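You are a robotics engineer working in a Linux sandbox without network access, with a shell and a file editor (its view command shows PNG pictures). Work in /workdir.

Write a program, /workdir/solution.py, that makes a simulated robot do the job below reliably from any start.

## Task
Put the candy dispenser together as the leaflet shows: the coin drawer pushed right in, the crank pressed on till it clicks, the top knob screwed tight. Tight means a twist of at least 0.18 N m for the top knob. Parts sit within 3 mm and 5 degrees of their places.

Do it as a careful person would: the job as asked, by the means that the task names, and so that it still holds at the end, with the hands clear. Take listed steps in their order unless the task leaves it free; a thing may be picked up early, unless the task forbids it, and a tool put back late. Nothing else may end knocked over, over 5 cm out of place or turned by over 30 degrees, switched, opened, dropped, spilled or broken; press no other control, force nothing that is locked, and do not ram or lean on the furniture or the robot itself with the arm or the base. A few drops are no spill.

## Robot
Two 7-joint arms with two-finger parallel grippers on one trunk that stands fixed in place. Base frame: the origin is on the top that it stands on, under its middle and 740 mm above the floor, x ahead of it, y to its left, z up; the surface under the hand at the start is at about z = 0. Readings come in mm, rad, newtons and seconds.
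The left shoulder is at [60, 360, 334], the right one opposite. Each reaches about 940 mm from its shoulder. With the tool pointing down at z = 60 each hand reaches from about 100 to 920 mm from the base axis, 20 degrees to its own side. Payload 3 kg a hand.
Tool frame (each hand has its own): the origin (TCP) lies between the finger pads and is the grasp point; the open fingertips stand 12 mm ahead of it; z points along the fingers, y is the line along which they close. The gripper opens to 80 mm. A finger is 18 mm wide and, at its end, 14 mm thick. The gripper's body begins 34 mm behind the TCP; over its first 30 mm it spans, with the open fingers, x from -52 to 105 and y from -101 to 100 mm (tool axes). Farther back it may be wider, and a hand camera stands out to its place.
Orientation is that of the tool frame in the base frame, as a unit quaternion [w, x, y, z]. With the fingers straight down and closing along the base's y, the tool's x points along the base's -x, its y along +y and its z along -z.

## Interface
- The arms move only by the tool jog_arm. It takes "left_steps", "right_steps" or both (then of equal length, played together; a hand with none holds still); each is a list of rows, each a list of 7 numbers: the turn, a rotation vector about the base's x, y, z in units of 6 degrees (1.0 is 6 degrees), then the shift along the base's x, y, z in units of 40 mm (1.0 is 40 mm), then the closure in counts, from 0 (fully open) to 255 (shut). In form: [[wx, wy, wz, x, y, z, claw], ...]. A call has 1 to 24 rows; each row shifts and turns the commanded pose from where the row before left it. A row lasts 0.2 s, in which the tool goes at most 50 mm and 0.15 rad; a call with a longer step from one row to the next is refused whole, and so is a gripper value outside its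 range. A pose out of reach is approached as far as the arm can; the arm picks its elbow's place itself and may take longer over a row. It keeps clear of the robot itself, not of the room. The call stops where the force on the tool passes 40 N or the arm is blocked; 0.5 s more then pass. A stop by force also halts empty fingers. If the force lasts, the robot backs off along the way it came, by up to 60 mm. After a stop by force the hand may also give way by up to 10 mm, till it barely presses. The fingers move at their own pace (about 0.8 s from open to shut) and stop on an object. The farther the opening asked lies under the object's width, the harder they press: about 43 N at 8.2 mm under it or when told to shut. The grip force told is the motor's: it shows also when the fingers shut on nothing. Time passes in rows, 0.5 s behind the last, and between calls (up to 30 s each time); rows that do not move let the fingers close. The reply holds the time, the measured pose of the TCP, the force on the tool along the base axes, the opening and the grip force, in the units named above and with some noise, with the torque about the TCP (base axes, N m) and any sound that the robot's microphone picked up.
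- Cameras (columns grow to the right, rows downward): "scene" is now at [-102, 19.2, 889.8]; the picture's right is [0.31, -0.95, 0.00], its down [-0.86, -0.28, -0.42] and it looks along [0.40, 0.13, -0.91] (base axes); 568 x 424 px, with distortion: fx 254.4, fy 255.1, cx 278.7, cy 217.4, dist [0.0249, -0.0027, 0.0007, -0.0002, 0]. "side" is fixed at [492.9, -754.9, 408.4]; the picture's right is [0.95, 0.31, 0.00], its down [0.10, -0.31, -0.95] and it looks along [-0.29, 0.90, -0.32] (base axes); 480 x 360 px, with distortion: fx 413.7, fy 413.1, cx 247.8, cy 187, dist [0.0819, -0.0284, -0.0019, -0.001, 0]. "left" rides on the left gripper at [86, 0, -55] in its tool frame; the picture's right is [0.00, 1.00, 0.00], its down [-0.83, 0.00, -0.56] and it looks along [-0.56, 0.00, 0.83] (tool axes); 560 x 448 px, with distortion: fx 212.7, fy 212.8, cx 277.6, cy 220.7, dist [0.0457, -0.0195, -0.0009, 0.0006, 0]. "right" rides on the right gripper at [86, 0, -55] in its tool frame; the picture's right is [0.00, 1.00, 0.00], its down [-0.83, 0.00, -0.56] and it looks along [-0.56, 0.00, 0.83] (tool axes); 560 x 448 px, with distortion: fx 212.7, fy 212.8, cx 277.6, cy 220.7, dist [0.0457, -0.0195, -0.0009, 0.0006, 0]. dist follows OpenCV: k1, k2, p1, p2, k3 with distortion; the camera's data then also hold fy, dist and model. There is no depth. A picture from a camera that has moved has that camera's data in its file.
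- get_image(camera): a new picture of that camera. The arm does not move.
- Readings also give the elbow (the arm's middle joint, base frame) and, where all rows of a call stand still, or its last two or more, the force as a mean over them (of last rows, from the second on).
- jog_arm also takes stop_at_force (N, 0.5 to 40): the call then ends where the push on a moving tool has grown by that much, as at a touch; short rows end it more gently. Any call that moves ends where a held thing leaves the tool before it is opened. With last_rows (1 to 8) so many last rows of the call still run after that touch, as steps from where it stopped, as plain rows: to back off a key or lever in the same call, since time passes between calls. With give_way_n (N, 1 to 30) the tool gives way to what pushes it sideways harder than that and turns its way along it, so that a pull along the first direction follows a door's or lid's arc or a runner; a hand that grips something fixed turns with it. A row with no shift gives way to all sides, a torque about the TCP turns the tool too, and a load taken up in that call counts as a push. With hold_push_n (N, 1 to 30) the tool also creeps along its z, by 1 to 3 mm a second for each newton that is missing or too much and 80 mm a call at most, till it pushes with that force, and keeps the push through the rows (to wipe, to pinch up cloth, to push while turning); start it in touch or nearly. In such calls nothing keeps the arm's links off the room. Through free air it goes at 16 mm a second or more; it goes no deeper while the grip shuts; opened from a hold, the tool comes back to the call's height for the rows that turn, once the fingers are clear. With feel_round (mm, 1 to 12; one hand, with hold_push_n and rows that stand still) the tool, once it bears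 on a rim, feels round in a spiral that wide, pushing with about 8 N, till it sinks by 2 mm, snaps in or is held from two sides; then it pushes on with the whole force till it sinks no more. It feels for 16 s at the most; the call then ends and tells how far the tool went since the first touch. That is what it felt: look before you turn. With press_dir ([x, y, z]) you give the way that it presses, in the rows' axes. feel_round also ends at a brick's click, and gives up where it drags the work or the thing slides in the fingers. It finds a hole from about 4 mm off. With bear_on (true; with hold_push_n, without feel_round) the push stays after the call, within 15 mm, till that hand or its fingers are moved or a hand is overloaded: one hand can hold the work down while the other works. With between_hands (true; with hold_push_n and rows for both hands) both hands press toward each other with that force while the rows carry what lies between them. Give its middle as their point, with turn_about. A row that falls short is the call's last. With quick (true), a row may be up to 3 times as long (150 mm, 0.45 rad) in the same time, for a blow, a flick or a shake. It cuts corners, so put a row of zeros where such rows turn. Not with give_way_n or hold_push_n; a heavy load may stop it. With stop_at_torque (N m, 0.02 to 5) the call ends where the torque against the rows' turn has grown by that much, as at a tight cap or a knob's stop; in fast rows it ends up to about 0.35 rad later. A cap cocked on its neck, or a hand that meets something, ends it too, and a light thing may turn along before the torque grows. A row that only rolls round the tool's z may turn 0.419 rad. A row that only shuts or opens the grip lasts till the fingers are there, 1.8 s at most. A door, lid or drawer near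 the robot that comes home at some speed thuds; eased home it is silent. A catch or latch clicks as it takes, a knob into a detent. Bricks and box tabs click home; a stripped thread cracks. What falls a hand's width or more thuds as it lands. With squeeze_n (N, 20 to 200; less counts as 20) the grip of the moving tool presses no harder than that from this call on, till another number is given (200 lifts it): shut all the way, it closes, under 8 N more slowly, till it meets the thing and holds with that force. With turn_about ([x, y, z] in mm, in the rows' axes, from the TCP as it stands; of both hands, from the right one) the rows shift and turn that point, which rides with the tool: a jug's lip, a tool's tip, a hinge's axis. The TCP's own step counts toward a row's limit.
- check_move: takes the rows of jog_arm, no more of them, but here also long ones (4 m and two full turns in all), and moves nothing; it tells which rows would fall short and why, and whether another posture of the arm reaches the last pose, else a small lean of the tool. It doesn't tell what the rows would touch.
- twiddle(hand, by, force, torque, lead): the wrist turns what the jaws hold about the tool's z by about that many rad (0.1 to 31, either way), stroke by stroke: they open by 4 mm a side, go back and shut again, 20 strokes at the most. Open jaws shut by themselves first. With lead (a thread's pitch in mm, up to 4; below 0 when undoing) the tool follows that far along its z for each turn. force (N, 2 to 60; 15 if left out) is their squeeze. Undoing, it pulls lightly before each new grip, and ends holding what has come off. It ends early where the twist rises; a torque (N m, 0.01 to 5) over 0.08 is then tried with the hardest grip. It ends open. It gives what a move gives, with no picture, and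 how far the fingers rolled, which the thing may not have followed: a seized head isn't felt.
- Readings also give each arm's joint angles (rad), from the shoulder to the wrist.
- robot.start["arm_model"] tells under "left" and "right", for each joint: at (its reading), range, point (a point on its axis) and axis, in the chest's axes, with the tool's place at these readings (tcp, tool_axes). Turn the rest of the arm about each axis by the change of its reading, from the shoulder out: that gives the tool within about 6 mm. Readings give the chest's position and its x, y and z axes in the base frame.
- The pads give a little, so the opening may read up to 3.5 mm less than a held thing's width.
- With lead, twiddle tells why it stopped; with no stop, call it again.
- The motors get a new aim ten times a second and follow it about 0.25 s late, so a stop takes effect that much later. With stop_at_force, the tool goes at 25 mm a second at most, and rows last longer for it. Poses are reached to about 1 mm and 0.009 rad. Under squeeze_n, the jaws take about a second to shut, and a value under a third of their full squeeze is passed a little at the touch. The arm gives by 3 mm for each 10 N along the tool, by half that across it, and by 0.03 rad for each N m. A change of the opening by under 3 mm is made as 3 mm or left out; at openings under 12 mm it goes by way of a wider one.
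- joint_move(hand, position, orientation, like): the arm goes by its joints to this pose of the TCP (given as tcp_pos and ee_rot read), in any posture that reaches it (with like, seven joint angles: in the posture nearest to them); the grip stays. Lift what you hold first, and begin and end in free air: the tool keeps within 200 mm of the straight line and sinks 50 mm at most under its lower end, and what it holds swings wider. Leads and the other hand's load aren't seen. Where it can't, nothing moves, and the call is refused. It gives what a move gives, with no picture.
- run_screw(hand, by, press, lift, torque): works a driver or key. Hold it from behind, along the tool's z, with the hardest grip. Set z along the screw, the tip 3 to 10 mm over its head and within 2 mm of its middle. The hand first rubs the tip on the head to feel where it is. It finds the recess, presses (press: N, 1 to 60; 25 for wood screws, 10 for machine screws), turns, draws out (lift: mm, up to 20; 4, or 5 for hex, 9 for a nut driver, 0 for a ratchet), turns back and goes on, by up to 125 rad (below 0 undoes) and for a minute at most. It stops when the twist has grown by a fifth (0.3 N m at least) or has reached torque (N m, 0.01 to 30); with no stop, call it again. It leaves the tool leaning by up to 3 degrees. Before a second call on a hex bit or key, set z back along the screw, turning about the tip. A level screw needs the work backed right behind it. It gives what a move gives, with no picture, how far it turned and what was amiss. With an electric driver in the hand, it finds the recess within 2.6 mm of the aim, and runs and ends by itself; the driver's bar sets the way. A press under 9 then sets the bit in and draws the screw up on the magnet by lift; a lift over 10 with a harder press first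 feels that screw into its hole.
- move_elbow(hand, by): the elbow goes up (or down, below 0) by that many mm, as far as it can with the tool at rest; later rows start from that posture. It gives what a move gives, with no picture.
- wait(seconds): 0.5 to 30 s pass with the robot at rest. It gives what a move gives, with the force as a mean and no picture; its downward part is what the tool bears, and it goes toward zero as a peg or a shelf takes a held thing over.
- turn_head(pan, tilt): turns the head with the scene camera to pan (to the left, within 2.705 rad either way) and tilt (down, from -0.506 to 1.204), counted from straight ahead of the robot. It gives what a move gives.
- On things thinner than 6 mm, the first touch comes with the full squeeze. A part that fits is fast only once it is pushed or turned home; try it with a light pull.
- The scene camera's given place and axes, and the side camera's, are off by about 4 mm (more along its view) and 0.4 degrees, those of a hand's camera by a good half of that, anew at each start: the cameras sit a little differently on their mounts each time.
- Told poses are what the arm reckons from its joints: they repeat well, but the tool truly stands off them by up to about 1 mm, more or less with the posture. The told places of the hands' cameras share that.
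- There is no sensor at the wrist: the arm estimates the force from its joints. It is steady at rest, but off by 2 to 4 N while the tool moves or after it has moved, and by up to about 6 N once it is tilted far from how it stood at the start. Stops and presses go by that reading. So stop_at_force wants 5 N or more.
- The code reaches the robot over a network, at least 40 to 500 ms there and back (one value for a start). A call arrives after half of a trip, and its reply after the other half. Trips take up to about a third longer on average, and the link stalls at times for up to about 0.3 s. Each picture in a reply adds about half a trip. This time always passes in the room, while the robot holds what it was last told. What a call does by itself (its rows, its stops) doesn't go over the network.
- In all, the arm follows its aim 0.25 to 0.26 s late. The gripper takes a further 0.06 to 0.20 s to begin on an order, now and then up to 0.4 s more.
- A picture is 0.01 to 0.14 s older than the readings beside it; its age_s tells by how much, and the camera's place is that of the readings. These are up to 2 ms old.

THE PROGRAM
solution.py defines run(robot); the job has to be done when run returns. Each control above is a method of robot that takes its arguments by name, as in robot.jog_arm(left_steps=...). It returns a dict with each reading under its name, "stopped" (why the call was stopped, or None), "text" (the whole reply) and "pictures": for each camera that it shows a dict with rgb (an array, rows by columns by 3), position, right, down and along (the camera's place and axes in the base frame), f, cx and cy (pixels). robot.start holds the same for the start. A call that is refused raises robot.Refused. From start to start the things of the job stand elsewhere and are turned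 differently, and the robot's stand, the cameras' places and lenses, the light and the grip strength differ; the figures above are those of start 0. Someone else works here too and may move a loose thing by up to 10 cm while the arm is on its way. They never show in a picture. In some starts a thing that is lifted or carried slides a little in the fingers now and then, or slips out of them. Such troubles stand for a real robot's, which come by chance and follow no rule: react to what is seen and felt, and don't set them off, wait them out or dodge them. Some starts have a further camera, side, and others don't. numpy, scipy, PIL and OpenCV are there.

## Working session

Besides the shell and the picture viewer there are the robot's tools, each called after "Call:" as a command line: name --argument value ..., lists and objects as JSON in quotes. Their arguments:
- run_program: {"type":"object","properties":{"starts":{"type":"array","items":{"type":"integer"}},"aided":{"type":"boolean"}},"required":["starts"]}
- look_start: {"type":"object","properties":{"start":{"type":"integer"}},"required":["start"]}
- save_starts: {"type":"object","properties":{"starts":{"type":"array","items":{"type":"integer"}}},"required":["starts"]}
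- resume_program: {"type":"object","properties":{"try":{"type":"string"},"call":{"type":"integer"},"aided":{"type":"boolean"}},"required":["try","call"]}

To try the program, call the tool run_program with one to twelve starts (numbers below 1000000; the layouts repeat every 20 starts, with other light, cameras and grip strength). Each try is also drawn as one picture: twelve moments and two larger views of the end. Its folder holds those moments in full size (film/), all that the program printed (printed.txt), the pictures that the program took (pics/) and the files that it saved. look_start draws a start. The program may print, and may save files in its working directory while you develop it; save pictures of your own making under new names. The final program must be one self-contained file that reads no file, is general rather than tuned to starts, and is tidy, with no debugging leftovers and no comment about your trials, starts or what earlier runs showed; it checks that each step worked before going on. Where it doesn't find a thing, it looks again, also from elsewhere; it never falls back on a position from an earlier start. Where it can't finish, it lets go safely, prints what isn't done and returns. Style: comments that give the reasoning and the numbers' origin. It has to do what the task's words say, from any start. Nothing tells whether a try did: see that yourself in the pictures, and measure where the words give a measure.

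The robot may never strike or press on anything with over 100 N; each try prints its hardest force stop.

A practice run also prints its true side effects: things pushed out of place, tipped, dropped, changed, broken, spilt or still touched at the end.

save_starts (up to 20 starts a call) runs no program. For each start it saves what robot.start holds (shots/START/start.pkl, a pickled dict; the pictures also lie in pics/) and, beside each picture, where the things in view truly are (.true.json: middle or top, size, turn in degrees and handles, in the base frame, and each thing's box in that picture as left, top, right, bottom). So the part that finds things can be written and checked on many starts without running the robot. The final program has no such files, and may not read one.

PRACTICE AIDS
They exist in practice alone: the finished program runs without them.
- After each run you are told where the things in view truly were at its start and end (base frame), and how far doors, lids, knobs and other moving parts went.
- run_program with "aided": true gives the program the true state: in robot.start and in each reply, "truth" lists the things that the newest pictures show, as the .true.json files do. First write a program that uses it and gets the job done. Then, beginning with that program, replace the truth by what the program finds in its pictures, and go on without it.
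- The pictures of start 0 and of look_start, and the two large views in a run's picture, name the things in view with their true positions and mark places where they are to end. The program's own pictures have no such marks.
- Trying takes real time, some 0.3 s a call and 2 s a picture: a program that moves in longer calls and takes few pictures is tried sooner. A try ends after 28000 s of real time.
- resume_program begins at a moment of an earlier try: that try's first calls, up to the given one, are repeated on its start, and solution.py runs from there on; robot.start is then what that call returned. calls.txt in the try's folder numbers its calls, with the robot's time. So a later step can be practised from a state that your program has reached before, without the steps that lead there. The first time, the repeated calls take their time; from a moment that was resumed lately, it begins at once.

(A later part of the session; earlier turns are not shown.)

Call:
run_program --starts '[121,122,123,137,138,139]' --aided true

```text
start 121: the program ran to its end; ended at 712 s after 403 calls; force stops 0; side effects: gum globe is still touched; picture: runs/037_start121/film.png
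truly, at the start (base frame, mm): candy dispenser base middle [398.0, 371.0, 134.0], turned -81.0 degrees; dispensing wheel middle [254.0, 275.0, 11.0], turned -144.0 degrees; guard plate middle [76.0, -183.0, 9.0], turned -11.0 degrees; globe gasket middle [138.0, 104.0, 5.0], turned -41.0 degrees; dispenser globe middle [491.0, 204.0, 53.0], turned -100.0 degrees; top ring middle [260.0, -47.0, 6.0], turned 128.0 degrees; dispenser dome middle [367.0, 620.0, 14.0], turned -140.0 degrees; coin drawer middle [129.0, 558.0, 11.0], turned 108.0 degrees; dispenser crank middle [308.0, -328.0, 9.0], turned 31.0 degrees; top knob middle [416.0, -130.0, 13.0], turned -111.0 degrees; leaflet middle [594.0, -120.0, 133.0], turned -90.0 degrees
truly, at the end (base frame, mm): candy dispenser base middle [398.0, 372.0, 134.0], turned 135.0 degrees; dispensing wheel middle [395.0, 370.0, 111.0], turned -106.0 degrees; guard plate middle [396.0, 370.0, 131.0], turned 22.0 degrees; globe gasket middle [397.0, 370.0, 127.0], turned 0.0 degrees; dispenser globe middle [652.0, 258.0, 400.0], turned 170.0 degrees; top ring middle [260.0, -47.0, 6.0], turned 128.0 degrees; dispenser dome middle [367.0, 620.0, 14.0], turned -140.0 degrees; coin drawer middle [426.0, 400.0, 20.0], turned 135.0 degrees; dispenser crank middle [447.0, 421.0, 72.0], turned 135.0 degrees; top knob middle [416.0, -130.0, 13.0], turned -111.0 degrees
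 1092.   372.5]
 598/ 84 v54 find globe 0.06 | true-est [280.  717.  372.5]
 603/ 85 v55 find globe 0.06 | true-est [-242.   924.   372.5]
 612/ 86 v57 find globe 0.46 | true-est [-115.    10.   257.5]
 617/ 87 v57 take globe left lean 0 cost 0.87
 618/ 87 v58 find globe 0.54 | true-est [ -13.  -110.   346.5]
 618/ 87 v58 SETBACK the globe has been moved [d04]
 622/ 88 v58 take globe left lean 0 cost 0.91
 624/ 88 v59 find globe 0.60 | true-est [-146.    41.   346.5]
 624/ 88 v59 SETBACK the globe has been moved [d05]
 627/ 89 v59 take globe left lean 0 cost 0.85
 628/ 89 v60 find globe 0.00 | true-est [155.  -46.  346.5]
 631/ 89 v61 lying globe 0.08 383 | true-est [25.9 28.8 78.5]
 631/ 89 v61 find globe 0.36 | true-est [-7.  25.  78.5]
 631/ 89 v61 SETBACK the globe has been moved [d06]
 640/ 90 v62 find globe 0.62 | true-est [ 34.  117.  256.5]
 644/ 91 v62 take globe left lean 0 cost 0.80
 646/ 91 v63 find globe 0.00 | true-est [-16.  -10.  347.5]
 648/ 91 v64 lying globe 0.08 382 | true-est [-3.  36.1 77.5]
 648/ 91 v64 find globe 0.51 | true-est [-17.  -13.   77.5]
 648/ 91 v64 SETBACK the globe has been moved [d07]
 655/ 92 v65 find globe 0.64 | true-est [ 33.   77.  256.5]
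 659/ 93 v65 take globe left lean 0 cost 0.83
 660/ 93 v66 find globe 0.05 | true-est [ 25.  165.  347.5]
 663/ 93 v67 lying globe 0.09 382 | true-est [42.  15.1 78.5]
 663/ 93 v67 find globe 0.15 | true-est [24.  54.  78.5]
 663/ 93 v67 SETBACK it is not where it was [d08]
 670/ 94 v68 find globe 0.65 | true-est [ 85.  152.  256.5]
 682/104 v68 take globe left lean -14 cost 4.66
 684/104 v69 find globe 0.03 | true-est [-42.   80.  349.5]
 686/104 v70 lying globe 0.06 373 | true-est [41.5 15.7 81.5]
 686/104 v70 find globe 0.25 | true-est [-22.   35.   81.5]
 686/104 v70 SETBACK the globe has been moved [d09]
 695/105 v71 find globe 0.65 | true-est [119.  -44.  256.5]
 699/106 v71 take globe left lean 0 cost 3.49
 701/106 v72 find globe 0.68 | true-est [-107.    30.   347.5]
 701/106 v72 SETBACK the globe has been moved [d10]
 705/107 v72 take globe left lean 0 cost 0.84
 706/107 v73 find globe 0.17 | true-est [-39.  140.  347.5]
 709/107 v74 lying globe 0.07 384 | true-est [43.3 -8.7 78.5]
 709/107 v74 find globe 0.08 | true-est [ 37.  115.   78.5]
 709/107 v74 SETBACK it is not where it was [d11]
Not done: putting on the globe, putting on the top ring, putting on the dome, putting on the top knob, tightening the knob. It failed because it is not where it was.
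 712/107 v74 END

start 122: the program ran to its end; ended at 955 s after 418 calls; force stops 0; side effects: none; picture: runs/037_start122/film.png
truly, at the start (base frame, mm): candy dispenser base middle [221.0, 138.0, 134.0], turned 24.0 degrees; dispensing wheel middle [211.0, 299.0, 11.0], turned 98.0 degrees; guard plate middle [63.0, -184.0, 9.0], turned -179.0 degrees; globe gasket middle [184.0, -17.0, 5.0], turned 113.0 degrees; dispenser globe middle [479.0, 302.0, 53.0], turned -159.0 degrees; top ring middle [393.0, 1.0, 6.0], turned -62.0 degrees; dispenser dome middle [453.0, 538.0, 14.0], turned -121.0 degrees; coin drawer middle [237.0, 600.0, 11.0], turned 103.0 degrees; dispenser crank middle [345.0, -187.0, 9.0], turned 75.0 degrees; top knob middle [293.0, 9.0, 13.0], turned -34.0 degrees; leaflet middle [592.0, -123.0, 133.0], turned -89.0 degrees
truly, at the end (base frame, mm): candy dispenser base middle [361.0, 150.0, 134.0], turned -91.0 degrees; dispensing wheel middle [364.0, 150.0, 111.0], turned 30.0 degrees; guard plate middle [364.0, 150.0, 131.0], turned 151.0 degrees; globe gasket middle [363.0, 149.0, 127.0], turned 145.0 degrees; dispenser globe middle [362.0, 150.0, 178.0], turned -70.0 degrees; top ring middle [363.0, 149.0, 229.0], turned -19.0 degrees; dispenser dome middle [363.0, 149.0, 245.0], turned -173.0 degrees; coin drawer middle [321.0, 150.0, 20.0], turned -90.0 degrees; dispenser crank middle [291.0, 150.0, 72.0], turned -91.0 degrees; top knob middle [364.0, 150.0, 271.0], turned -28.0 degrees
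rue-est [ 0.1  0.4 -0.4]
 642/ 92 v54 in hand ring 6.00 (0.56, 107, array([-0.2,  0.1,  0.3]), array([ 0.2,  0.1, -0. ])) (0.59, 106, array([ 0.1,  0.4, -0.2]), array([0.1, 0.1, 0. ])) | true-est [-0.7 -0.1  0.5]
 647/ 92 v54 down 0.00 | true-est [0.  0.2 1. ]
 651/ 92 v55 seated ring [-0.3 -0.5 -0.2] [ 0.1 -0.2  0. ] 0.93 157 | true-est [-0.5  0.5  0. ]
 653/ 92 v55 STEP putting on the dome
 655/ 93 v55 take dome left lean 0 cost 0.32
 657/ 93 v56 find dome 0.94 | true-est [ 1. -1.  0.]
 660/ 94 v57 lying dome 0.86 140 | true-est [0.2 0.1 0. ]
 685/ 95 v59 base 0.47 929 | true-est [-0.3  0.4 -0.2] yaw 0
 685/ 95 v59 rod [-0.5  0.6 -0. ] 0.72 88
 685/ 95 v59 in hand dome 26.50 (0.86, 98, array([-0.4, -0. , -0.2]), array([-0.4,  0.2, -0. ])) (0.87, 98, array([-0.4, -0.1, -0.2]), array([-0.5,  0.2, -0. ])) | true-est [-0.2  0.1  0.5]
 693/ 95 v59 threading 258.00 | true-est [-0.3 -0.5  0. ]
 697/ 95 v59 down 0.00 | true-est [-0.3 -0.2  0.3]
 700/ 95 v60 seated dome [ 0.3 -0.5 -1. ] [ 0.1  1.3 -0. ] 0.78 140 | true-est [-0.3  0.4  0. ]
 702/ 95 v60 STEP putting on the top knob
 710/ 96 v60 take knob right lean 0 cost 0.54
 712/ 96 v61 find knob 0.93 | true-est [0. 4. 0.]
 715/ 96 v62 lying knob 0.48 92 | true-est [0.1 1.8 0. ]
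 737/ 97 v64 base 0.73 280 | true-est [-0.4  0.5  0.2] yaw 0
 737/ 97 v64 rod [-0.4 -0.7  0. ] 0.67 12
 737/ 97 v64 in hand knob 26.50 (0.57, 65, array([-0.6, -0. , -0.7]), array([ 0. ,  0.7, -0. ])) (0.58, 65, array([-0.3, -0. , -0.9]), array([-0. ,  1.2,  0. ])) | true-est [-0.5  1.  -0.9]
 746/ 97 v64 threading 266.01 | true-est [-1.1  0.4 -2. ]
 746/ 97 v64 down 0.00 | true-est [-1.1  0.4 -2. ]
 749/ 97 v65 seated knob [0.3 0.7 1.5] [-0.5 -0.1 -0. ] 0.56 92 | true-est [-1.4 -0.5 -0.5]
 749/ 97 v65 STEP tightening the knob
 753/ 98 v66 base 0.65 140 | true-est [0.7 0.7 0.4] yaw 0
 816/ 98 v66 twiddle 0.20 12.01 None [364.1 149.5 283.2] | true-est [-0.3  0.7  4. ]
 858/ 98 v66 twiddle 0.20 12.01 None [363.7 149.4 282.2] | true-est [-0.3  0.7  2. ]
 909/ 98 v66 twiddle 0.20 12.01 None [364.4 149.4 281.5] | true-est [-0.3  0.7  0. ]
 924/ 98 v66 twiddle 0.20 1.45 the twist at the wrist rose to the torque asked for [364.3 149.5 281.2] | true-est [-0.3  0.7 -1. ]
 947/ 98 v66 twiddle 0.40 0.56 the twist at the wrist rose to the torque asked for [363.6 150.2 281.7] | true-est [-0.3  1.7 -1. ]
 950/ 99 v67 seated knob [-0.   0.   1.2] [ 0.  -0.1 -0. ] 0.55 92 | true-est [-0.3  1.7 -1. ]
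The candy dispenser is put together.
 955/ 99 v67 END

start 123: the program ran to its end; ended at 1046 s after 586 calls; force stops 0; side effects: none; picture: runs/037_start123/film.png
truly, at the start (base frame, mm): candy dispenser base middle [202.0, 175.0, 134.0], turned 30.0 degrees; dispensing wheel middle [200.0, 322.0, 11.0], turned 5.0 degrees; guard plate middle [371.0, 90.0, 9.0], turned -128.0 degrees; globe gasket middle [147.0, 20.0, 5.0], turned -13.0 degrees; dispenser globe middle [463.0, 273.0, 53.0], turned -91.0 degrees; top ring middle [337.0, -142.0, 6.0], turned 37.0 degrees; dispenser dome middle [406.0, 436.0, 14.0], turned 154.0 degrees; coin drawer middle [164.0, 571.0, 11.0], turned 47.0 degrees; dispenser crank middle [75.0, -180.0, 9.0], turned 104.0 degrees; top knob middle [190.0, -196.0, 13.0], turned -113.0 degrees; leaflet middle [548.0, -196.0, 133.0], turned -91.0 degrees
truly, at the end (base frame, mm): candy dispenser base middle [261.0, 175.0, 134.0], turned 0.0 degrees; dispensing wheel middle [261.0, 177.0, 111.0], turned -119.0 degrees; guard plate middle [261.0, 177.0, 131.0], turned -8.0 degrees; globe gasket middle [261.0, 177.0, 127.0], turned 6.0 degrees; dispenser globe middle [261.0, 178.0, 178.0], turned -120.0 degrees; top ring middle [261.0, 178.0, 229.0], turned 51.0 degrees; dispenser dome middle [260.0, 177.0, 245.0], turned -127.0 degrees; coin drawer middle [260.0, 135.0, 20.0], turned 0.0 degrees; dispenser crank middle [261.0, 105.0, 72.0], turned 0.0 degrees; top knob middle [261.0, 178.0, 271.0], turned -36.0 degrees
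.53
 727/141 v61 find dome 0.91 | true-est [ 2. -4.  0.]
 730/141 v62 lying dome 0.90 140 | true-est [ 0.4 -1.4  0. ]
 754/142 v64 base 0.37 928 | true-est [-0.   1.7 -0.5] yaw -0
 754/142 v64 rod [0.  0.5 0. ] 0.86 88
 754/143 v64 in hand dome 26.40 (0.71, 98, array([-0.9, -0. ,  0.7]), array([0.3, 0.2, 0. ])) (0.71, 98, array([-1. , -0. ,  0.7]), array([ 0.3,  0.3, -0. ])) | true-est [-0.4  1.  -0.4]
 762/143 v64 threading 258.00 | true-est [0.  0.1 0.2]
 767/143 v64 down 9.73 | true-est [-0.1 -0.4  0.3]
 767/143 v64 SETBACK it stopped short of its seat [d19]
 775/144 v66 base 0.41 928 | true-est [ 1.7  1.8 -0.1] yaw -0
 775/144 v66 rod [ 1.1  1.  -0. ] 0.88 88
 775/144 v66 in hand dome 26.40 (0.8, 98, array([0.2, 0.1, 3.7]), array([-0.2,  0. , -0. ])) (0.82, 98, array([0.2, 0.1, 3.8]), array([-0.1,  0.2, -0. ])) | true-est [-0.9 -0.3 -3.9]
 782/144 v66 threading 258.00 | true-est [-0.6  0.1 -0.1]
 786/144 v66 down 0.00 | true-est [-0.6 -0.2 -0.1]
 789/144 v67 seated dome [-0.3  0.6 -0.9] [1.  0.9 0. ] 0.77 140 | true-est [0.6 0.8 0. ]
 789/144 v67 STEP putting on the top knob
 795/145 v67 take knob left lean 0 cost 1.84
 796/145 v68 find knob 0.93 | true-est [-1. -3.  0.]
 799/146 v69 lying knob 0.68 92 | true-est [-0.6 -0.2 -0. ]
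 819/146 v71 base 0.71 280 | true-est [ 1.6  0.7 -0.4] yaw -0
 819/146 v71 rod [ 0.7 -0.5 -0. ] 0.50 12
 819/146 v71 in hand knob 26.40 (0.73, 65, array([ 0.1,  0. , -0.7]), array([-0. ,  0.7, -0. ])) (0.75, 65, array([ 1.5,  0. , -1.8]), array([-0.4,  3.3,  0. ])) | true-est [ 0.9 -0.3 -1.5]
 829/146 v71 threading 266.23 | true-est [ 0.8  0.3 -2.2]
 829/146 v71 down 0.00 | true-est [ 0.8  0.3 -2.2]
 832/146 v72 seated knob [-0.4 -0.3  1.9] [ 0.2 -0.1  0. ] 0.52 92 | true-est [ 1.5  0.7 -0.5]
 832/146 v72 STEP tightening the knob
 841/148 v73 base 0.62 140 | true-est [0.9 0.  0.3] yaw -0
 900/148 v73 twiddle 0.20 12.01 None [261.4 178.  282.1] | true-est [0.8 0.  4. ]
 954/148 v73 twiddle 0.20 12.01 None [261.3 178.2 279.7] | true-est [0.8 0.  2. ]
1008/148 v73 twiddle 0.20 12.01 None [261.3 178.2 277.4] | true-est [0.8 0.  0. ]
1024/148 v73 twiddle 0.20 1.99 the twist at the wrist rose to the torque asked for [261.2 178.  276.7] | true-est [-0.2  0.  -1. ]
1036/148 v73 twiddle 0.40 0.02 the twist at the wrist rose to the torque asked for [261.3 177.9 276.8] | true-est [ 0.8  0.  -1. ]
1039/148 v74 seated knob [1.  0.2 0.9] [0.  0.6 0. ] 0.51 91 | true-est [ 0.8  0.  -1. ]
The candy dispenser is put together.
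1046/148 v74 END

start 137: the program ran to its end; ended at 410 s after 199 calls; force stops 0; side effects: none; picture: runs/037_start137/film.png
truly, at the start (base frame, mm): candy dispenser base middle [420.0, 91.0, 134.0], turned 75.0 degrees; dispensing wheel middle [251.0, -76.0, 11.0], turned 102.0 degrees; guard plate middle [307.0, -322.0, 9.0], turned -69.0 degrees; globe gasket middle [263.0, 66.0, 5.0], turned 70.0 degrees; dispenser globe middle [454.0, 267.0, 53.0], turned -115.0 degrees; top ring middle [395.0, -123.0, 6.0], turned 96.0 degrees; dispenser dome middle [320.0, 428.0, 14.0], turned 17.0 degrees; coin drawer middle [283.0, 249.0, 11.0], turned 78.0 degrees; dispenser crank middle [156.0, -272.0, 9.0], turned 41.0 degrees; top knob middle [266.0, -191.0, 13.0], turned 100.0 degrees; leaflet middle [588.0, -212.0, 133.0], turned -90.0 degrees
truly, at the end (base frame, mm): candy dispenser base middle [505.0, 101.0, 134.0], turned -61.0 degrees; dispensing wheel middle [251.0, -76.0, 11.0], turned 102.0 degrees; guard plate middle [326.0, -343.0, 9.0], turned -86.0 degrees; globe gasket middle [263.0, 66.0, 5.0], turned 70.0 degrees; dispenser globe middle [454.0, 267.0, 53.0], turned -115.0 degrees; top ring middle [395.0, -123.0, 6.0], turned 96.0 degrees; dispenser dome middle [320.0, 428.0, 14.0], turned 17.0 degrees; coin drawer middle [470.0, 81.0, 20.0], turned -61.0 degrees; dispenser crank middle [286.0, -312.0, 9.0], turned 20.0 degrees; top knob middle [531.0, 510.0, 13.0], turned -169.0 degrees; leaflet middle [588.0, -212.0, 133.0], turned -90.0 degrees
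 v15 find drawer 0.89 | true-est [ 0.8 -1.4  0. ] yaw -2
 218/ 88 v15 find globe 0.67 | true-est [ 2.  -2.   0.5]
 221/ 88 v16 lying drawer 0.95 156 | true-est [ 0.8 -1.5 -0. ] yaw -0
 250/ 89 v16 take drawer left lean 45 cost 1.39
 252/ 90 v17 find drawer 0.90 | true-est [-2.1  1.   0. ] yaw 0
 252/ 90 v17 find globe 0.01 | true-est [  18.  -362.     0.5]
 254/ 90 v18 lying drawer 0.81 159 | true-est [-1.5  0.6 -0. ] yaw 0
 272/ 90 v19 base 0.68 550 | true-est [-0.7 -0.3  0.8] yaw -1
 277/ 90 v20 base 0.79 247 | true-est [-0.  -0.5  0.3] yaw -0
 282/ 91 v21 doorstep 0.63 [0.4 0.2 0. ] | true-est [-0.2 -0.5 -0. ] yaw 0
 282/ 91 v21 base 0.68 178 | true-est [ 0.1 -0.3 -0.6] yaw -0
 299/ 91 v22 base 0.57 233 | true-est [ 0.5  0.  -2.3] yaw -0
 299/ 91 v22 deep 0.00 0.56 9.34 | true-est [-0.3 -0.  -0.2] yaw -1
 304/ 91 v22 STEP pushing the drawer home
 306/ 91 v23 base 0.75 556 | true-est [-1.  -0.3  0.5] yaw -0
 311/ 91 v24 base 0.59 216 | true-est [ 0.2 -0.5 -0.3] yaw -0
 321/ 92 v25 base 0.50 285 | true-est [ 0.3  0.3 -2.1] yaw -0
 321/ 92 v25 out 0.28 [-6.7 -4.5  1.7] | true-est [-0.3 -0.5  0. ] yaw -0
 325/ 92 v25 STEP putting on the crank
 338/103 v25 take knob left lean 0 cost 0.35
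 339/103 v26 find knob 0.93 | true-est [ 0. -1.  0.]
 341/103 v27 lying knob 0.65 91 | true-est [-0.3 -0.6 -0. ]
 379/108 v27 take crank left lean -27 cost 3.52
 381/109 v28 find crank 0.82 | true-est [-3.2 -1.5 -0. ] yaw -9
 384/109 v29 lying crank 0.67 61 | true-est [-2.5 -2.8 -0. ] yaw -1
 398/109 v29    > heard: thud
 398/109 v29    > stopped in row 15 (left hand): the held thing left the tool; the commanded pose is now the measured one
 398/109 v29 SETBACK it slipped out of the fingers [d02]
 410/113 v30 find crank 0.63 | true-est [217.7 -30.   -0. ] yaw -70
 410/117 v30 SETBACK no arm can get there [d03]
 410/121 v30 SETBACK no arm can get there [d04]
 410/125 v30 SETBACK no arm can get there [d05]
 410/129 v30 SETBACK no arm can get there [d06]
 410/133 v30 SETBACK no arm can get there [d07]
 410/137 v30 SETBACK no arm can get there [d08]
 410/141 v30 SETBACK no arm can get there [d09]
 410/146 v30 SETBACK no arm can get there [d10]
 410/150 v30 SETBACK no arm can get there [d11]
Not done: putting on the crank, putting on the dispensing wheel, putting on the guard plate, putting on the globe gasket, putting on the globe, putting on the top ring, putting on the dome, putting on the top knob, tightening the knob. It failed because no arm can get there.
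 410/150 v30 END

start 138: the program ran to its end; ended at 1444 s after 564 calls; force stops 0; side effects: none; picture: runs/037_start138/film.png
truly, at the start (base frame, mm): candy dispenser base middle [371.0, 12.0, 134.0], turned 161.0 degrees; dispensing wheel middle [180.0, 212.0, 11.0], turned 23.0 degrees; guard plate middle [358.0, -271.0, 9.0], turned -139.0 degrees; globe gasket middle [190.0, 91.0, 5.0], turned -9.0 degrees; dispenser globe middle [370.0, 320.0, 53.0], turned 154.0 degrees; top ring middle [237.0, -116.0, 6.0], turned -84.0 degrees; dispenser dome middle [342.0, 528.0, 14.0], turned 153.0 degrees; coin drawer middle [190.0, 444.0, 11.0], turned -159.0 degrees; dispenser crank middle [391.0, -425.0, 9.0], turned -104.0 degrees; top knob middle [103.0, -187.0, 13.0], turned -70.0 degrees; leaflet middle [583.0, -245.0, 133.0], turned -89.0 degrees
truly, at the end (base frame, mm): candy dispenser base middle [383.0, -1.0, 134.0], turned -175.0 degrees; dispensing wheel middle [383.0, -4.0, 111.0], turned -55.0 degrees; guard plate middle [383.0, -4.0, 131.0], turned -51.0 degrees; globe gasket middle [384.0, -4.0, 127.0], turned -33.0 degrees; dispenser globe middle [383.0, -4.0, 178.0], turned 82.0 degrees; top ring middle [383.0, -4.0, 229.0], turned -94.0 degrees; dispenser dome middle [383.0, -4.0, 245.0], turned 67.0 degrees; coin drawer middle [378.0, 41.0, 20.0], turned -175.0 degrees; dispenser crank middle [376.0, 69.0, 72.0], turned -175.0 degrees; top knob middle [383.0, -3.0, 271.0], turned -109.0 degrees; leaflet middle [583.0, -245.0, 133.0], turned -89.0 degrees
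e 0.79 140 | true-est [0.4 0.5 0.7] yaw -22
1070/128 v73 twiddle 0.20 0.04 the twist at the wrist rose to the torque asked for [385.3  -2.6 284.9] | true-est [-0.   1.1 -1. ]
1090/128 v73 twiddle 0.40 3.00 None [384.4  -3.4 288.4] | true-est [-0.   0.1 -1. ]
1094/128 v73 SETBACK the knob is not down and tight [d08]
1097/129 v74 base 0.73 140 | true-est [0.6 0.8 0.7] yaw -23
1116/129 v74 twiddle 0.20 0.02 the twist at the wrist rose to the torque asked for [384.9  -2.8 285.1] | true-est [ 0.1  0.4 -1. ]
1143/129 v74 twiddle 0.40 2.98 None [384.7  -4.8 287.6] | true-est [-0.9  1.4 -1. ]
1146/129 v74 SETBACK the knob is not down and tight [d09]
1157/130 v75 base 0.70 140 | true-est [ 0.8 -0.7  0.3] yaw -23
1179/131 v75 twiddle 0.20 0.02 the twist at the wrist rose to the torque asked for [384.5  -1.9 284.8] | true-est [-0.7 -0.1 -1. ]
1198/131 v75 twiddle 0.40 3.00 None [384.   -2.2 288.7] | true-est [-0.7 -0.1 -1. ]
1200/131 v75 SETBACK the knob is not down and tight [d10]
1205/131 v76 base 0.76 140 | true-est [ 0.9 -0.2  0.7] yaw -23
1274/132 v76 twiddle 0.20 4.59 the twist at the wrist rose to the torque asked for [384.4  -1.8 290.6] | true-est [-0.6  0.4 -1. ]
1293/132 v76    > stopped: the grip shut on nothing
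1293/132 v76 twiddle 0.40 0.72 the grip shut on nothing [384.3  -1.7 296.4] | true-est [-0.6 -0.6 -1. ]
1296/132 v76 SETBACK the knob is not down and tight [d11]
1301/133 v77 base 0.73 140 | true-est [ 0.2 -0.2  0.6] yaw -24
1318/133 v77 twiddle 0.20 0.02 the twist at the wrist rose to the torque asked for [384.5  -2.3 285.3] | true-est [-0.3 -0.6 -1. ]
1328/133 v77 twiddle 0.40 3.00 None [382.8  -2.8 288.3] | true-est [-0.3 -0.6 -1. ]
1331/133 v77 SETBACK the knob is not down and tight [d12]
1335/133 v78 base 0.74 140 | true-est [ 0.2 -0.6  0.7] yaw -24
1357/133 v78 twiddle 0.20 0.00 the twist at the wrist rose to the torque asked for [384.6  -1.3 285.1] | true-est [-0.3 -1.  -1. ]
1384/134 v78 twiddle 0.40 3.00 None [385.   -2.2 287.9] | true-est [-1.3 -1.  -1. ]
1387/134 v78 SETBACK the knob is not down and tight [d13]
1392/134 v79 base 0.74 140 | true-est [ 0.1 -0.2  0.5] yaw -25
1413/134 v79 twiddle 0.20 0.02 the twist at the wrist rose to the torque asked for [382.6  -3.8 284.3] | true-est [-0.4  0.4 -1. ]
1441/134 v79 twiddle 0.40 3.00 None [381.8  -3.  287.8] | true-est [-0.4  0.4 -1. ]
1444/134 v79 SETBACK the knob is not down and tight [d14]
Not done: tightening the knob. It failed because the knob is not down and tight.
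1444/134 v79 END

start 139: the program ran to its end; ended at 1629 s after 611 calls; force stops 0; side effects: none; picture: runs/037_start139/film.png
truly, at the start (base frame, mm): candy dispenser base middle [181.0, 135.0, 134.0], turned -29.0 degrees; dispensing wheel middle [187.0, 297.0, 11.0], turned 65.0 degrees; guard plate middle [390.0, -142.0, 9.0], turned 24.0 degrees; globe gasket middle [251.0, -47.0, 5.0], turned -68.0 degrees; dispenser globe middle [371.0, 258.0, 53.0], turned -174.0 degrees; top ring middle [390.0, 117.0, 6.0], turned -148.0 degrees; dispenser dome middle [328.0, 443.0, 14.0], turned -145.0 degrees; coin drawer middle [201.0, 419.0, 11.0], turned 13.0 degrees; dispenser crank middle [77.0, -209.0, 9.0], turned -19.0 degrees; top knob middle [134.0, -88.0, 13.0], turned 179.0 degrees; leaflet middle [576.0, -106.0, 133.0], turned -86.0 degrees
truly, at the end (base frame, mm): candy dispenser base middle [216.0, 97.0, 134.0], turned 20.0 degrees; dispensing wheel middle [215.0, 100.0, 111.0], turned 20.0 degrees; guard plate middle [215.0, 100.0, 131.0], turned 139.0 degrees; globe gasket middle [215.0, 99.0, 127.0], turned -109.0 degrees; dispenser globe middle [216.0, 100.0, 178.0], turned 145.0 degrees; top ring middle [216.0, 100.0, 229.0], turned -142.0 degrees; dispenser dome middle [215.0, 100.0, 245.0], turned 12.0 degrees; coin drawer middle [230.0, 60.0, 20.0], turned 20.0 degrees; dispenser crank middle [240.0, 32.0, 72.0], turned 20.0 degrees; top knob middle [215.0, 100.0, 271.0], turned 154.0 degrees
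se 0.77 140 | true-est [ 0.  -0.4  0.7] yaw -2
1318/215 v78 twiddle 0.20 0.04 the twist at the wrist rose to the torque asked for [210.6 104.2 285.4] | true-est [-0.5 -1.1 -1. ]
1338/215 v78 twiddle 0.40 3.00 None [214.7 100.9 287.5] | true-est [ 3.5 -4.1 -1. ]
1340/215 v78 SETBACK the knob is not down and tight [d20]
1345/216 v79 base 0.77 140 | true-est [-0.2 -0.   0.9] yaw -8
1363/216 v79 twiddle 0.20 0.00 the twist at the wrist rose to the torque asked for [213.6 101.  284.8] | true-est [ 0.3 -0.7 -1. ]
1390/216 v79 twiddle 0.40 3.00 None [215.   99.9 287.7] | true-est [ 1.3 -0.7 -1. ]
1392/216 v79 SETBACK the knob is not down and tight [d21]
1399/217 v80 base 0.81 140 | true-est [-0.5 -0.6  0.9] yaw -9
1418/217 v80 twiddle 0.20 0.02 the twist at the wrist rose to the torque asked for [215.2 100.3 285.2] | true-est [-0.1 -0.2 -1. ]
1436/217 v80 twiddle 0.40 3.00 None [215.3 100.  288.2] | true-est [-0.1 -0.2 -1. ]
1439/217 v80 SETBACK the knob is not down and tight [d22]
1444/218 v81 base 0.84 140 | true-est [-0.6 -0.5  0.9] yaw -9
1461/218 v81 twiddle 0.20 0.00 the twist at the wrist rose to the torque asked for [215.3  99.8 285. ] | true-est [-0.1 -0.1 -1. ]
1488/218 v81 twiddle 0.40 3.00 None [215.4  99.9 288.3] | true-est [-0.1 -0.1 -1. ]
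1491/218 v81 SETBACK the knob is not down and tight [d23]
1496/219 v82 base 0.80 140 | true-est [-0.7 -0.6  0.8] yaw -9
1514/219 v82 twiddle 0.20 0.02 the twist at the wrist rose to the torque asked for [214.9 100.5 285.8] | true-est [-0.3 -0.3 -1. ]
1524/219 v82 twiddle 0.40 3.00 None [216.   99.3 286.9] | true-est [-0.3 -0.3 -1. ]
1527/219 v82 SETBACK the knob is not down and tight [d24]
1535/220 v83 base 0.77 140 | true-est [-0.6 -0.8  1. ] yaw -9
1553/220 v83 twiddle 0.20 0.04 the twist at the wrist rose to the torque asked for [214.4 100.7 284.9] | true-est [-0.1 -0.4 -1. ]
1563/220 v83 twiddle 0.40 3.00 None [217.3  99.1 287.4] | true-est [-0.1 -0.4 -1. ]
1566/220 v83 SETBACK the knob is not down and tight [d25]
1572/221 v84 base 0.78 140 | true-est [-0.9 -0.5  0.8] yaw -9
1605/221 v84 twiddle 0.20 2.34 the twist at the wrist rose to the torque asked for [215.8  99.6 289.1] | true-est [-0.5 -0.1 -1. ]
1626/221 v84    > stopped: the grip shut on nothing
1626/221 v84 twiddle 0.40 2.27 the grip shut on nothing [215.9  99.  296. ] | true-est [-0.5 -0.1 -1. ]
1629/221 v84 SETBACK the knob is not down and tight [d26]
Not done: tightening the knob. It failed because the knob is not down and tight.
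1629/221 v84 END
```

```bash
cd /workdir; grep -n "twiddle" runs/037_start138/printed.txt runs/037_start139/printed.txt | cut -c14-200 | awk 'NR<=8 || (NR>=25 && NR<=34)'; grep "twiddle" runs/037_start138/full.txt | head -7 | cut -c1-260; grep -n "STEP putting on the globe$" -A14 runs/037_start121/printed.txt | cut -c1-200
```

```text
t138/printed.txt:162: 815/125 v70 twiddle 0.20 12.01 None [388.7  -4.2 283. ] | true-est [-1.  -0.8  4. ]
t138/printed.txt:163: 867/125 v70 twiddle 0.20 12.01 None [388.6  -4.3 281.2] | true-est [-1.  -0.8  2. ]
t138/printed.txt:164: 909/125 v70 twiddle 0.20 12.01 None [388.3  -3.9 280.1] | true-est [-1.  -0.8  0. ]
t138/printed.txt:165: 933/125 v70 twiddle 0.20 1.52 the twist at the wrist rose to the torque asked for [388.6  -3.9 279.9] | true-est [-1.  -0.8 -1. ]
t138/printed.txt:166: 952/125 v70 twiddle 0.40 3.00 None [385.1  -2.2 280.6] | true-est [-4.   2.2 -1. ]
t138/printed.txt:169: 976/126 v71 twiddle 0.20 0.00 the twist at the wrist rose to the torque asked for [385.1  -2.  285. ] | true-est [-0.5  0.5 -1. ]
t138/printed.txt:170: 994/126 v71 twiddle 0.40 3.00 None [384.9  -1.9 286.9] | true-est [-0.5  0.5 -1. ]
t138/printed.txt:173:1028/127 v72 twiddle 0.20 0.02 the twist at the wrist rose to the torque asked for [385.3  -2.4 285.2] | true-est [-0.3  0.5 -1. ]
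t139/printed.txt:176:1112/212 v75 twiddle 0.20 12.01 None [208.9 105.1 280.2] | true-est [0.6 0.2 2. ]
t139/printed.txt:177:1154/212 v75 twiddle 0.20 12.01 None [208.8 105.1 277.4] | true-est [0.6 0.2 0. ]
t139/printed.txt:178:1178/212 v75 twiddle 0.20 1.54 the twist at the wrist rose to the torque asked for [208.9 104.7 276.4] | true-est [ 0.6  0.2 -1. ]
t139/printed.txt:179:1197/212 v75 twiddle 0.40 3.00 None [208.7 104.7 276.6] | true-est [ 0.6  0.2 -1. ]
t139/printed.txt:182:1223/213 v76 twiddle 0.20 0.00 the twist at the wrist rose to the torque asked for [209.1 104.9 285.4] | true-est [ 0.2 -0.  -1. ]
t139/printed.txt:183:1242/213 v76 twiddle 0.40 3.00 None [210.1 103.6 288.1] | true-est [ 0.2 -0.  -1. ]
t139/printed.txt:186:1266/214 v77 twiddle 0.20 0.04 the twist at the wrist rose to the torque asked for [207.7 105.2 285.3] | true-est [ 0.8  0.1 -1. ]
t139/printed.txt:187:1292/214 v77 twiddle 0.40 3.00 None [209.6 103.9 288.7] | true-est [ 1.8 -1.9 -1. ]
t139/printed.txt:190:1318/215 v78 twiddle 0.20 0.04 the twist at the wrist rose to the torque asked for [210.6 104.2 285.4] | true-est [-0.5 -1.1 -1. ]
t139/printed.txt:191:1338/215 v78 twiddle 0.40 3.00 None [214.7 100.9 287.5] | true-est [ 3.5 -4.1 -1. ]
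814.9 v70 twiddle left  {'by': 12.0, 'force': 40.0, 'torque': 0.2, 'lead': 1.0} | pos [388.7, -4.2, 283.0] F [-3.1, 0.8, -0.4] M [0.13, -0.33, -0.17] gap 41.7 | 
866.7 v70 twiddle left  {'by': 12.0, 'force': 40.0, 'torque': 0.2, 'lead': 1.0} | pos [388.6, -4.3, 281.2] F [-4.0, 1.2, -1.4] M [0.09, -0.51, -0.07] gap 41.7 | 
908.9 v70 twiddle left  {'by': 12.0, 'force': 40.0, 'torque': 0.2, 'lead': 1.0} | pos [388.3, -3.9, 280.1] F [-2.6, -0.9, 2.6] M [0.3, -0.19, -0.19] gap 41.7 | 
933.2 v70 twiddle left  {'by': 12.0, 'force': 40.0, 'torque': 0.2, 'lead': 1.0} | pos [388.6, -3.9, 279.9] F [-3.8, 0.3, 1.6] M [0.03, -0.23, 0.03] gap 41.7 | the twist at the wrist rose to the torque asked for
952.3 v70 twiddle left  {'by': 3.0, 'force': 40.0, 'torque': 0.4, 'lead': 1.0} | pos [385.1, -2.2, 280.6] F [-2.5, -0.3, 1.5] M [0.21, -0.21, -0.08] gap 41.7 | 
975.5 v71 twiddle left  {'by': 12.0, 'force': 40.0, 'torque': 0.2, 'lead': 1.0} | pos [385.1, -2.0, 285.0] F [-0.4, -0.2, 1.6] M [0.16, 0.02, -0.03] gap 41.1 | the twist at the wrist rose to the torque asked for
994.2 v71 twiddle left  {'by': 3.0, 'force': 40.0, 'torque': 0.4, 'lead': 1.0} | pos [384.9, -1.9, 286.9] F [-2.0, -2.1, -0.3] M [0.16, -0.17, -0.07] gap 40.8 | 
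93: 507/ 76 v44 STEP putting on the globe
94- 510/ 77 v44 take globe left lean 0 cost 0.91
95- 511/ 77 v45 find globe 0.74 | true-est [0.  1.  0.5]
96- 514/ 77 v46 lying globe 0.63 385 | true-est [1.  0.  0.5]
97- 529/ 77 v46    > heard: thud
98- 529/ 77 v46    > stopped in row 12 (left hand): the held thing left the tool; the commanded pose is now the measured one
99- 529/ 77 v46 SETBACK it slipped out of the fingers [d02]
100- 537/ 78 v47 find globe 0.11 | true-est [ 9.  11.  12.5]
101- 549/ 79 v48 find globe 0.55 | true-est [ 3.   2.  12.5]
102- 560/ 80 v48 take globe left lean 0 cost 0.88
103- 562/ 80 v49 find globe 0.77 | true-est [ 1.   3.  12.5]
104- 565/ 80 v50 lying globe 0.18 383 | true-est [ 0.9  5.6 12.5]
105- 565/ 80 v50 find globe 0.72 | true-est [ 1.   3.  12.5]
106- 572/ 80 v50 SETBACK the jaws did not shut on it [d03]
107- 585/ 81 v51 find globe 0.07 | true-est [ -20.  1098.   372.5]
```

```bash
cd /workdir && for s in 121 122 123 137 138 139; do echo == $s; grep "SETBACK\|barred\|refused\|> " runs/037_start$s/printed.txt | grep -v "snap" | cut -c1-210 | head -24; done
```

```text
== 121
 348/ 65 v27    > stopped in row 10 (left hand): the held thing left the tool; the commanded pose is now the measured one
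 348/ 65 v27 SETBACK it slipped out of the fingers [d01]
 529/ 77 v46    > heard: thud
 529/ 77 v46    > stopped in row 12 (left hand): the held thing left the tool; the commanded pose is now the measured one
 529/ 77 v46 SETBACK it slipped out of the fingers [d02]
 572/ 80 v50 SETBACK the jaws did not shut on it [d03]
 618/ 87 v58 SETBACK the globe has been moved [d04]
 624/ 88 v59 SETBACK the globe has been moved [d05]
 631/ 89 v61 SETBACK the globe has been moved [d06]
 648/ 91 v64 SETBACK the globe has been moved [d07]
 663/ 93 v67 SETBACK it is not where it was [d08]
 686/104 v70 SETBACK the globe has been moved [d09]
 701/106 v72 SETBACK the globe has been moved [d10]
 709/107 v74 SETBACK it is not where it was [d11]
== 122
== 123
 120/ 69 v11    > stopped in row 8 (left hand): the held thing left the tool; the commanded pose is now the measured one
 120/ 69 v11 SETBACK it slipped out of the fingers [d01]
 516/ 95 v46 refused left
 516/ 96 v46 refused left
 516/ 96 v46 refused left
 516/ 96 v46 refused left
 516/ 96 v46 refused left
 516/ 96 v46 refused left
 516/ 97 v46 refused left
 516/ 97 v46 refused left
 516/ 97 v46 barred left [260.9 177.7 238.4] [-0.4 -1.1  0.5  2.5  0.5  1.7  1.7] [d02]
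 516/ 97 v46 refused left
 516/ 97 v46 refused left
 516/ 97 v46 refused left
 516/ 98 v46 refused left
 516/ 98 v46 refused left
 516/ 98 v46 refused left
 516/ 98 v46 refused left
 516/ 98 v46 refused left
 516/ 98 v46 barred left [260.9 177.7 238.4] [ 1.7 -1.2 -0.6  2.4 -0.6  1.8 -3.5] [d03]
 516/ 99 v46 refused left
 516/ 99 v46 refused left
 516/ 99 v46 refused left
 516/ 99 v46 refused left
== 137
  94/ 44 v6 SETBACK the left hand did not get where it was sent [d01]
 398/109 v29    > heard: thud
 398/109 v29    > stopped in row 15 (left hand): the held thing left the tool; the commanded pose is now the measured one
 398/109 v29 SETBACK it slipped out of the fingers [d02]
 410/117 v30 SETBACK no arm can get there [d03]
 410/121 v30 SETBACK no arm can get there [d04]
 410/125 v30 SETBACK no arm can get there [d05]
 410/129 v30 SETBACK no arm can get there [d06]
 410/133 v30 SETBACK no arm can get there [d07]
 410/137 v30 SETBACK no arm can get there [d08]
 410/141 v30 SETBACK no arm can get there [d09]
 410/146 v30 SETBACK no arm can get there [d10]
 410/150 v30 SETBACK no arm can get there [d11]
== 138
 258/ 74 v22 refused left
 258/ 74 v22 refused left
 258/ 74 v22 refused left
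 258/ 75 v22 refused left
 258/ 75 v22 refused left
 258/ 75 v22 refused left
 258/ 75 v22 refused left
 258/ 75 v22 refused left
 258/ 75 v22 barred left [348.5  65.4  80.1] [ 1.4 -0.6 -0.5  2.5  2.8 -0.5  0.1] [d01]
 258/ 75 v22 SETBACK no arm can get there [d02]
 262/ 76 v22 refused left
 262/ 76 v22 refused left
 262/ 77 v22 refused left
 262/ 77 v22 refused left
 262/ 77 v22 refused left
 262/ 77 v22 refused left
 262/ 77 v22 refused left
 262/ 78 v22 refused left
 262/ 78 v22 barred left [348.5  65.4  80.1] [ 1.5 -0.7 -0.6  2.6  2.6 -0.5  0.3] [d03]
 262/ 78 v22 SETBACK no arm can get there [d04]
 955/125 v70 SETBACK the knob is not down and tight [d05]
 997/126 v71 SETBACK the knob is not down and tight [d06]
1042/127 v72 SETBACK the knob is not down and tight [d07]
1094/128 v73 SETBACK the knob is not down and tight [d08]
== 139
 433/115 v28    > check right [186.  297.   25.7] head 19 lean -32 [ 1.   0.7  0.3  1.1  0.3  1.7 -2.1] right hand would fall short: row 3, 4 (row 3: the arm would meet the robot's body; short by 68.0 mm and 0.
 433/115 v28 barred right [186.  297.   25.7] [ 1.1  0.6  0.3  1.1  0.3  1.7 -2.2] [d01]
 436/116 v28    > check right [186.  297.   25.5] head 19 lean -27 [ 0.9  0.6  0.6  1.2  0.1  1.6 -2.1] right hand would fall short: row 3, 4 (row 3: the arm would meet the robot's body; short by 69.0 mm and 0.
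 436/116 v28 barred right [186.  297.   25.5] [ 0.9  0.6  0.6  1.2  0.1  1.6 -2.1] [d02]
 436/116 v28 SETBACK no arm can get there [d03]
 448/125 v28    > check right [186.  297.   25.7] head 19 lean -32 [ 0.7  0.9  1.   1.1 -0.2  1.7 -1.9] right hand would fall short: row 3, 4 (row 3: the arm would meet the robot's body; short by 68.0 mm and 0.
 448/125 v28 barred right [186.  297.   25.7] [ 0.7  0.9  1.   1.1 -0.2  1.7 -1.9] [d04]
 448/125 v28 SETBACK no arm can get there [d05]
 462/134 v28    > check right [186.  297.   25.7] head 19 lean -32 [ 1.4  0.6 -0.2  1.1  0.5  1.8 -2.3] right hand would fall short: row 3, 4 (row 3: the arm would meet the robot's body; short by 68.0 mm and 0.
 462/134 v28 barred right [186.  297.   25.7] [ 1.4  0.6 -0.2  1.1  0.5  1.8 -2.3] [d06]
 462/134 v28 SETBACK no arm can get there [d07]
 863/191 v64 barred left [208.3 104.3 259.8] [ 0.1 -0.9  0.8  2.6  0.6  1.4  0.7] [d08]
 863/192 v64 barred left [208.3 104.5 259.8] [ 0.1 -1.   0.8  2.6  0.6  1.4  0. ] [d09]
 863/192 v64 barred left [208.3 104.5 259.8] [ 0.2 -1.   0.8  2.6  0.6  1.4 -0.2] [d10]
 863/193 v64 barred left [208.4 104.6 259.8] [ 0.2 -1.1  0.8  2.6  0.7  1.5 -0.7] [d11]
 863/193 v64 barred left [208.5 104.6 259.8] [ 0.3 -1.1  0.7  2.7  0.7  1.5 -1. ] [d12]
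 863/193 v64 barred left [208.4 104.6 259.8] [ 0.2 -1.   0.8  2.6  0.6  1.4 -0.5] [d13]
 863/194 v64 barred left [208.6 104.6 259.8] [ 0.3 -1.2  0.7  2.7  0.7  1.5 -1.2] [d14]
 863/194 v64 barred left [208.3 104.4 259.8] [ 0.2 -0.9  0.8  2.6  0.6  1.3  0.3] [d15]
 863/195 v64 barred left [208.6 104.6 259.8] [ 0.3 -1.2  0.7  2.7  0.6  1.6 -1.5] [d16]
1200/212 v75 SETBACK the knob is not down and tight [d17]
1245/213 v76 SETBACK the knob is not down and tight [d18]
1295/214 v77 SETBACK the knob is not down and tight [d19]
1340/215 v78 SETBACK the knob is not down and tight [d20]
```

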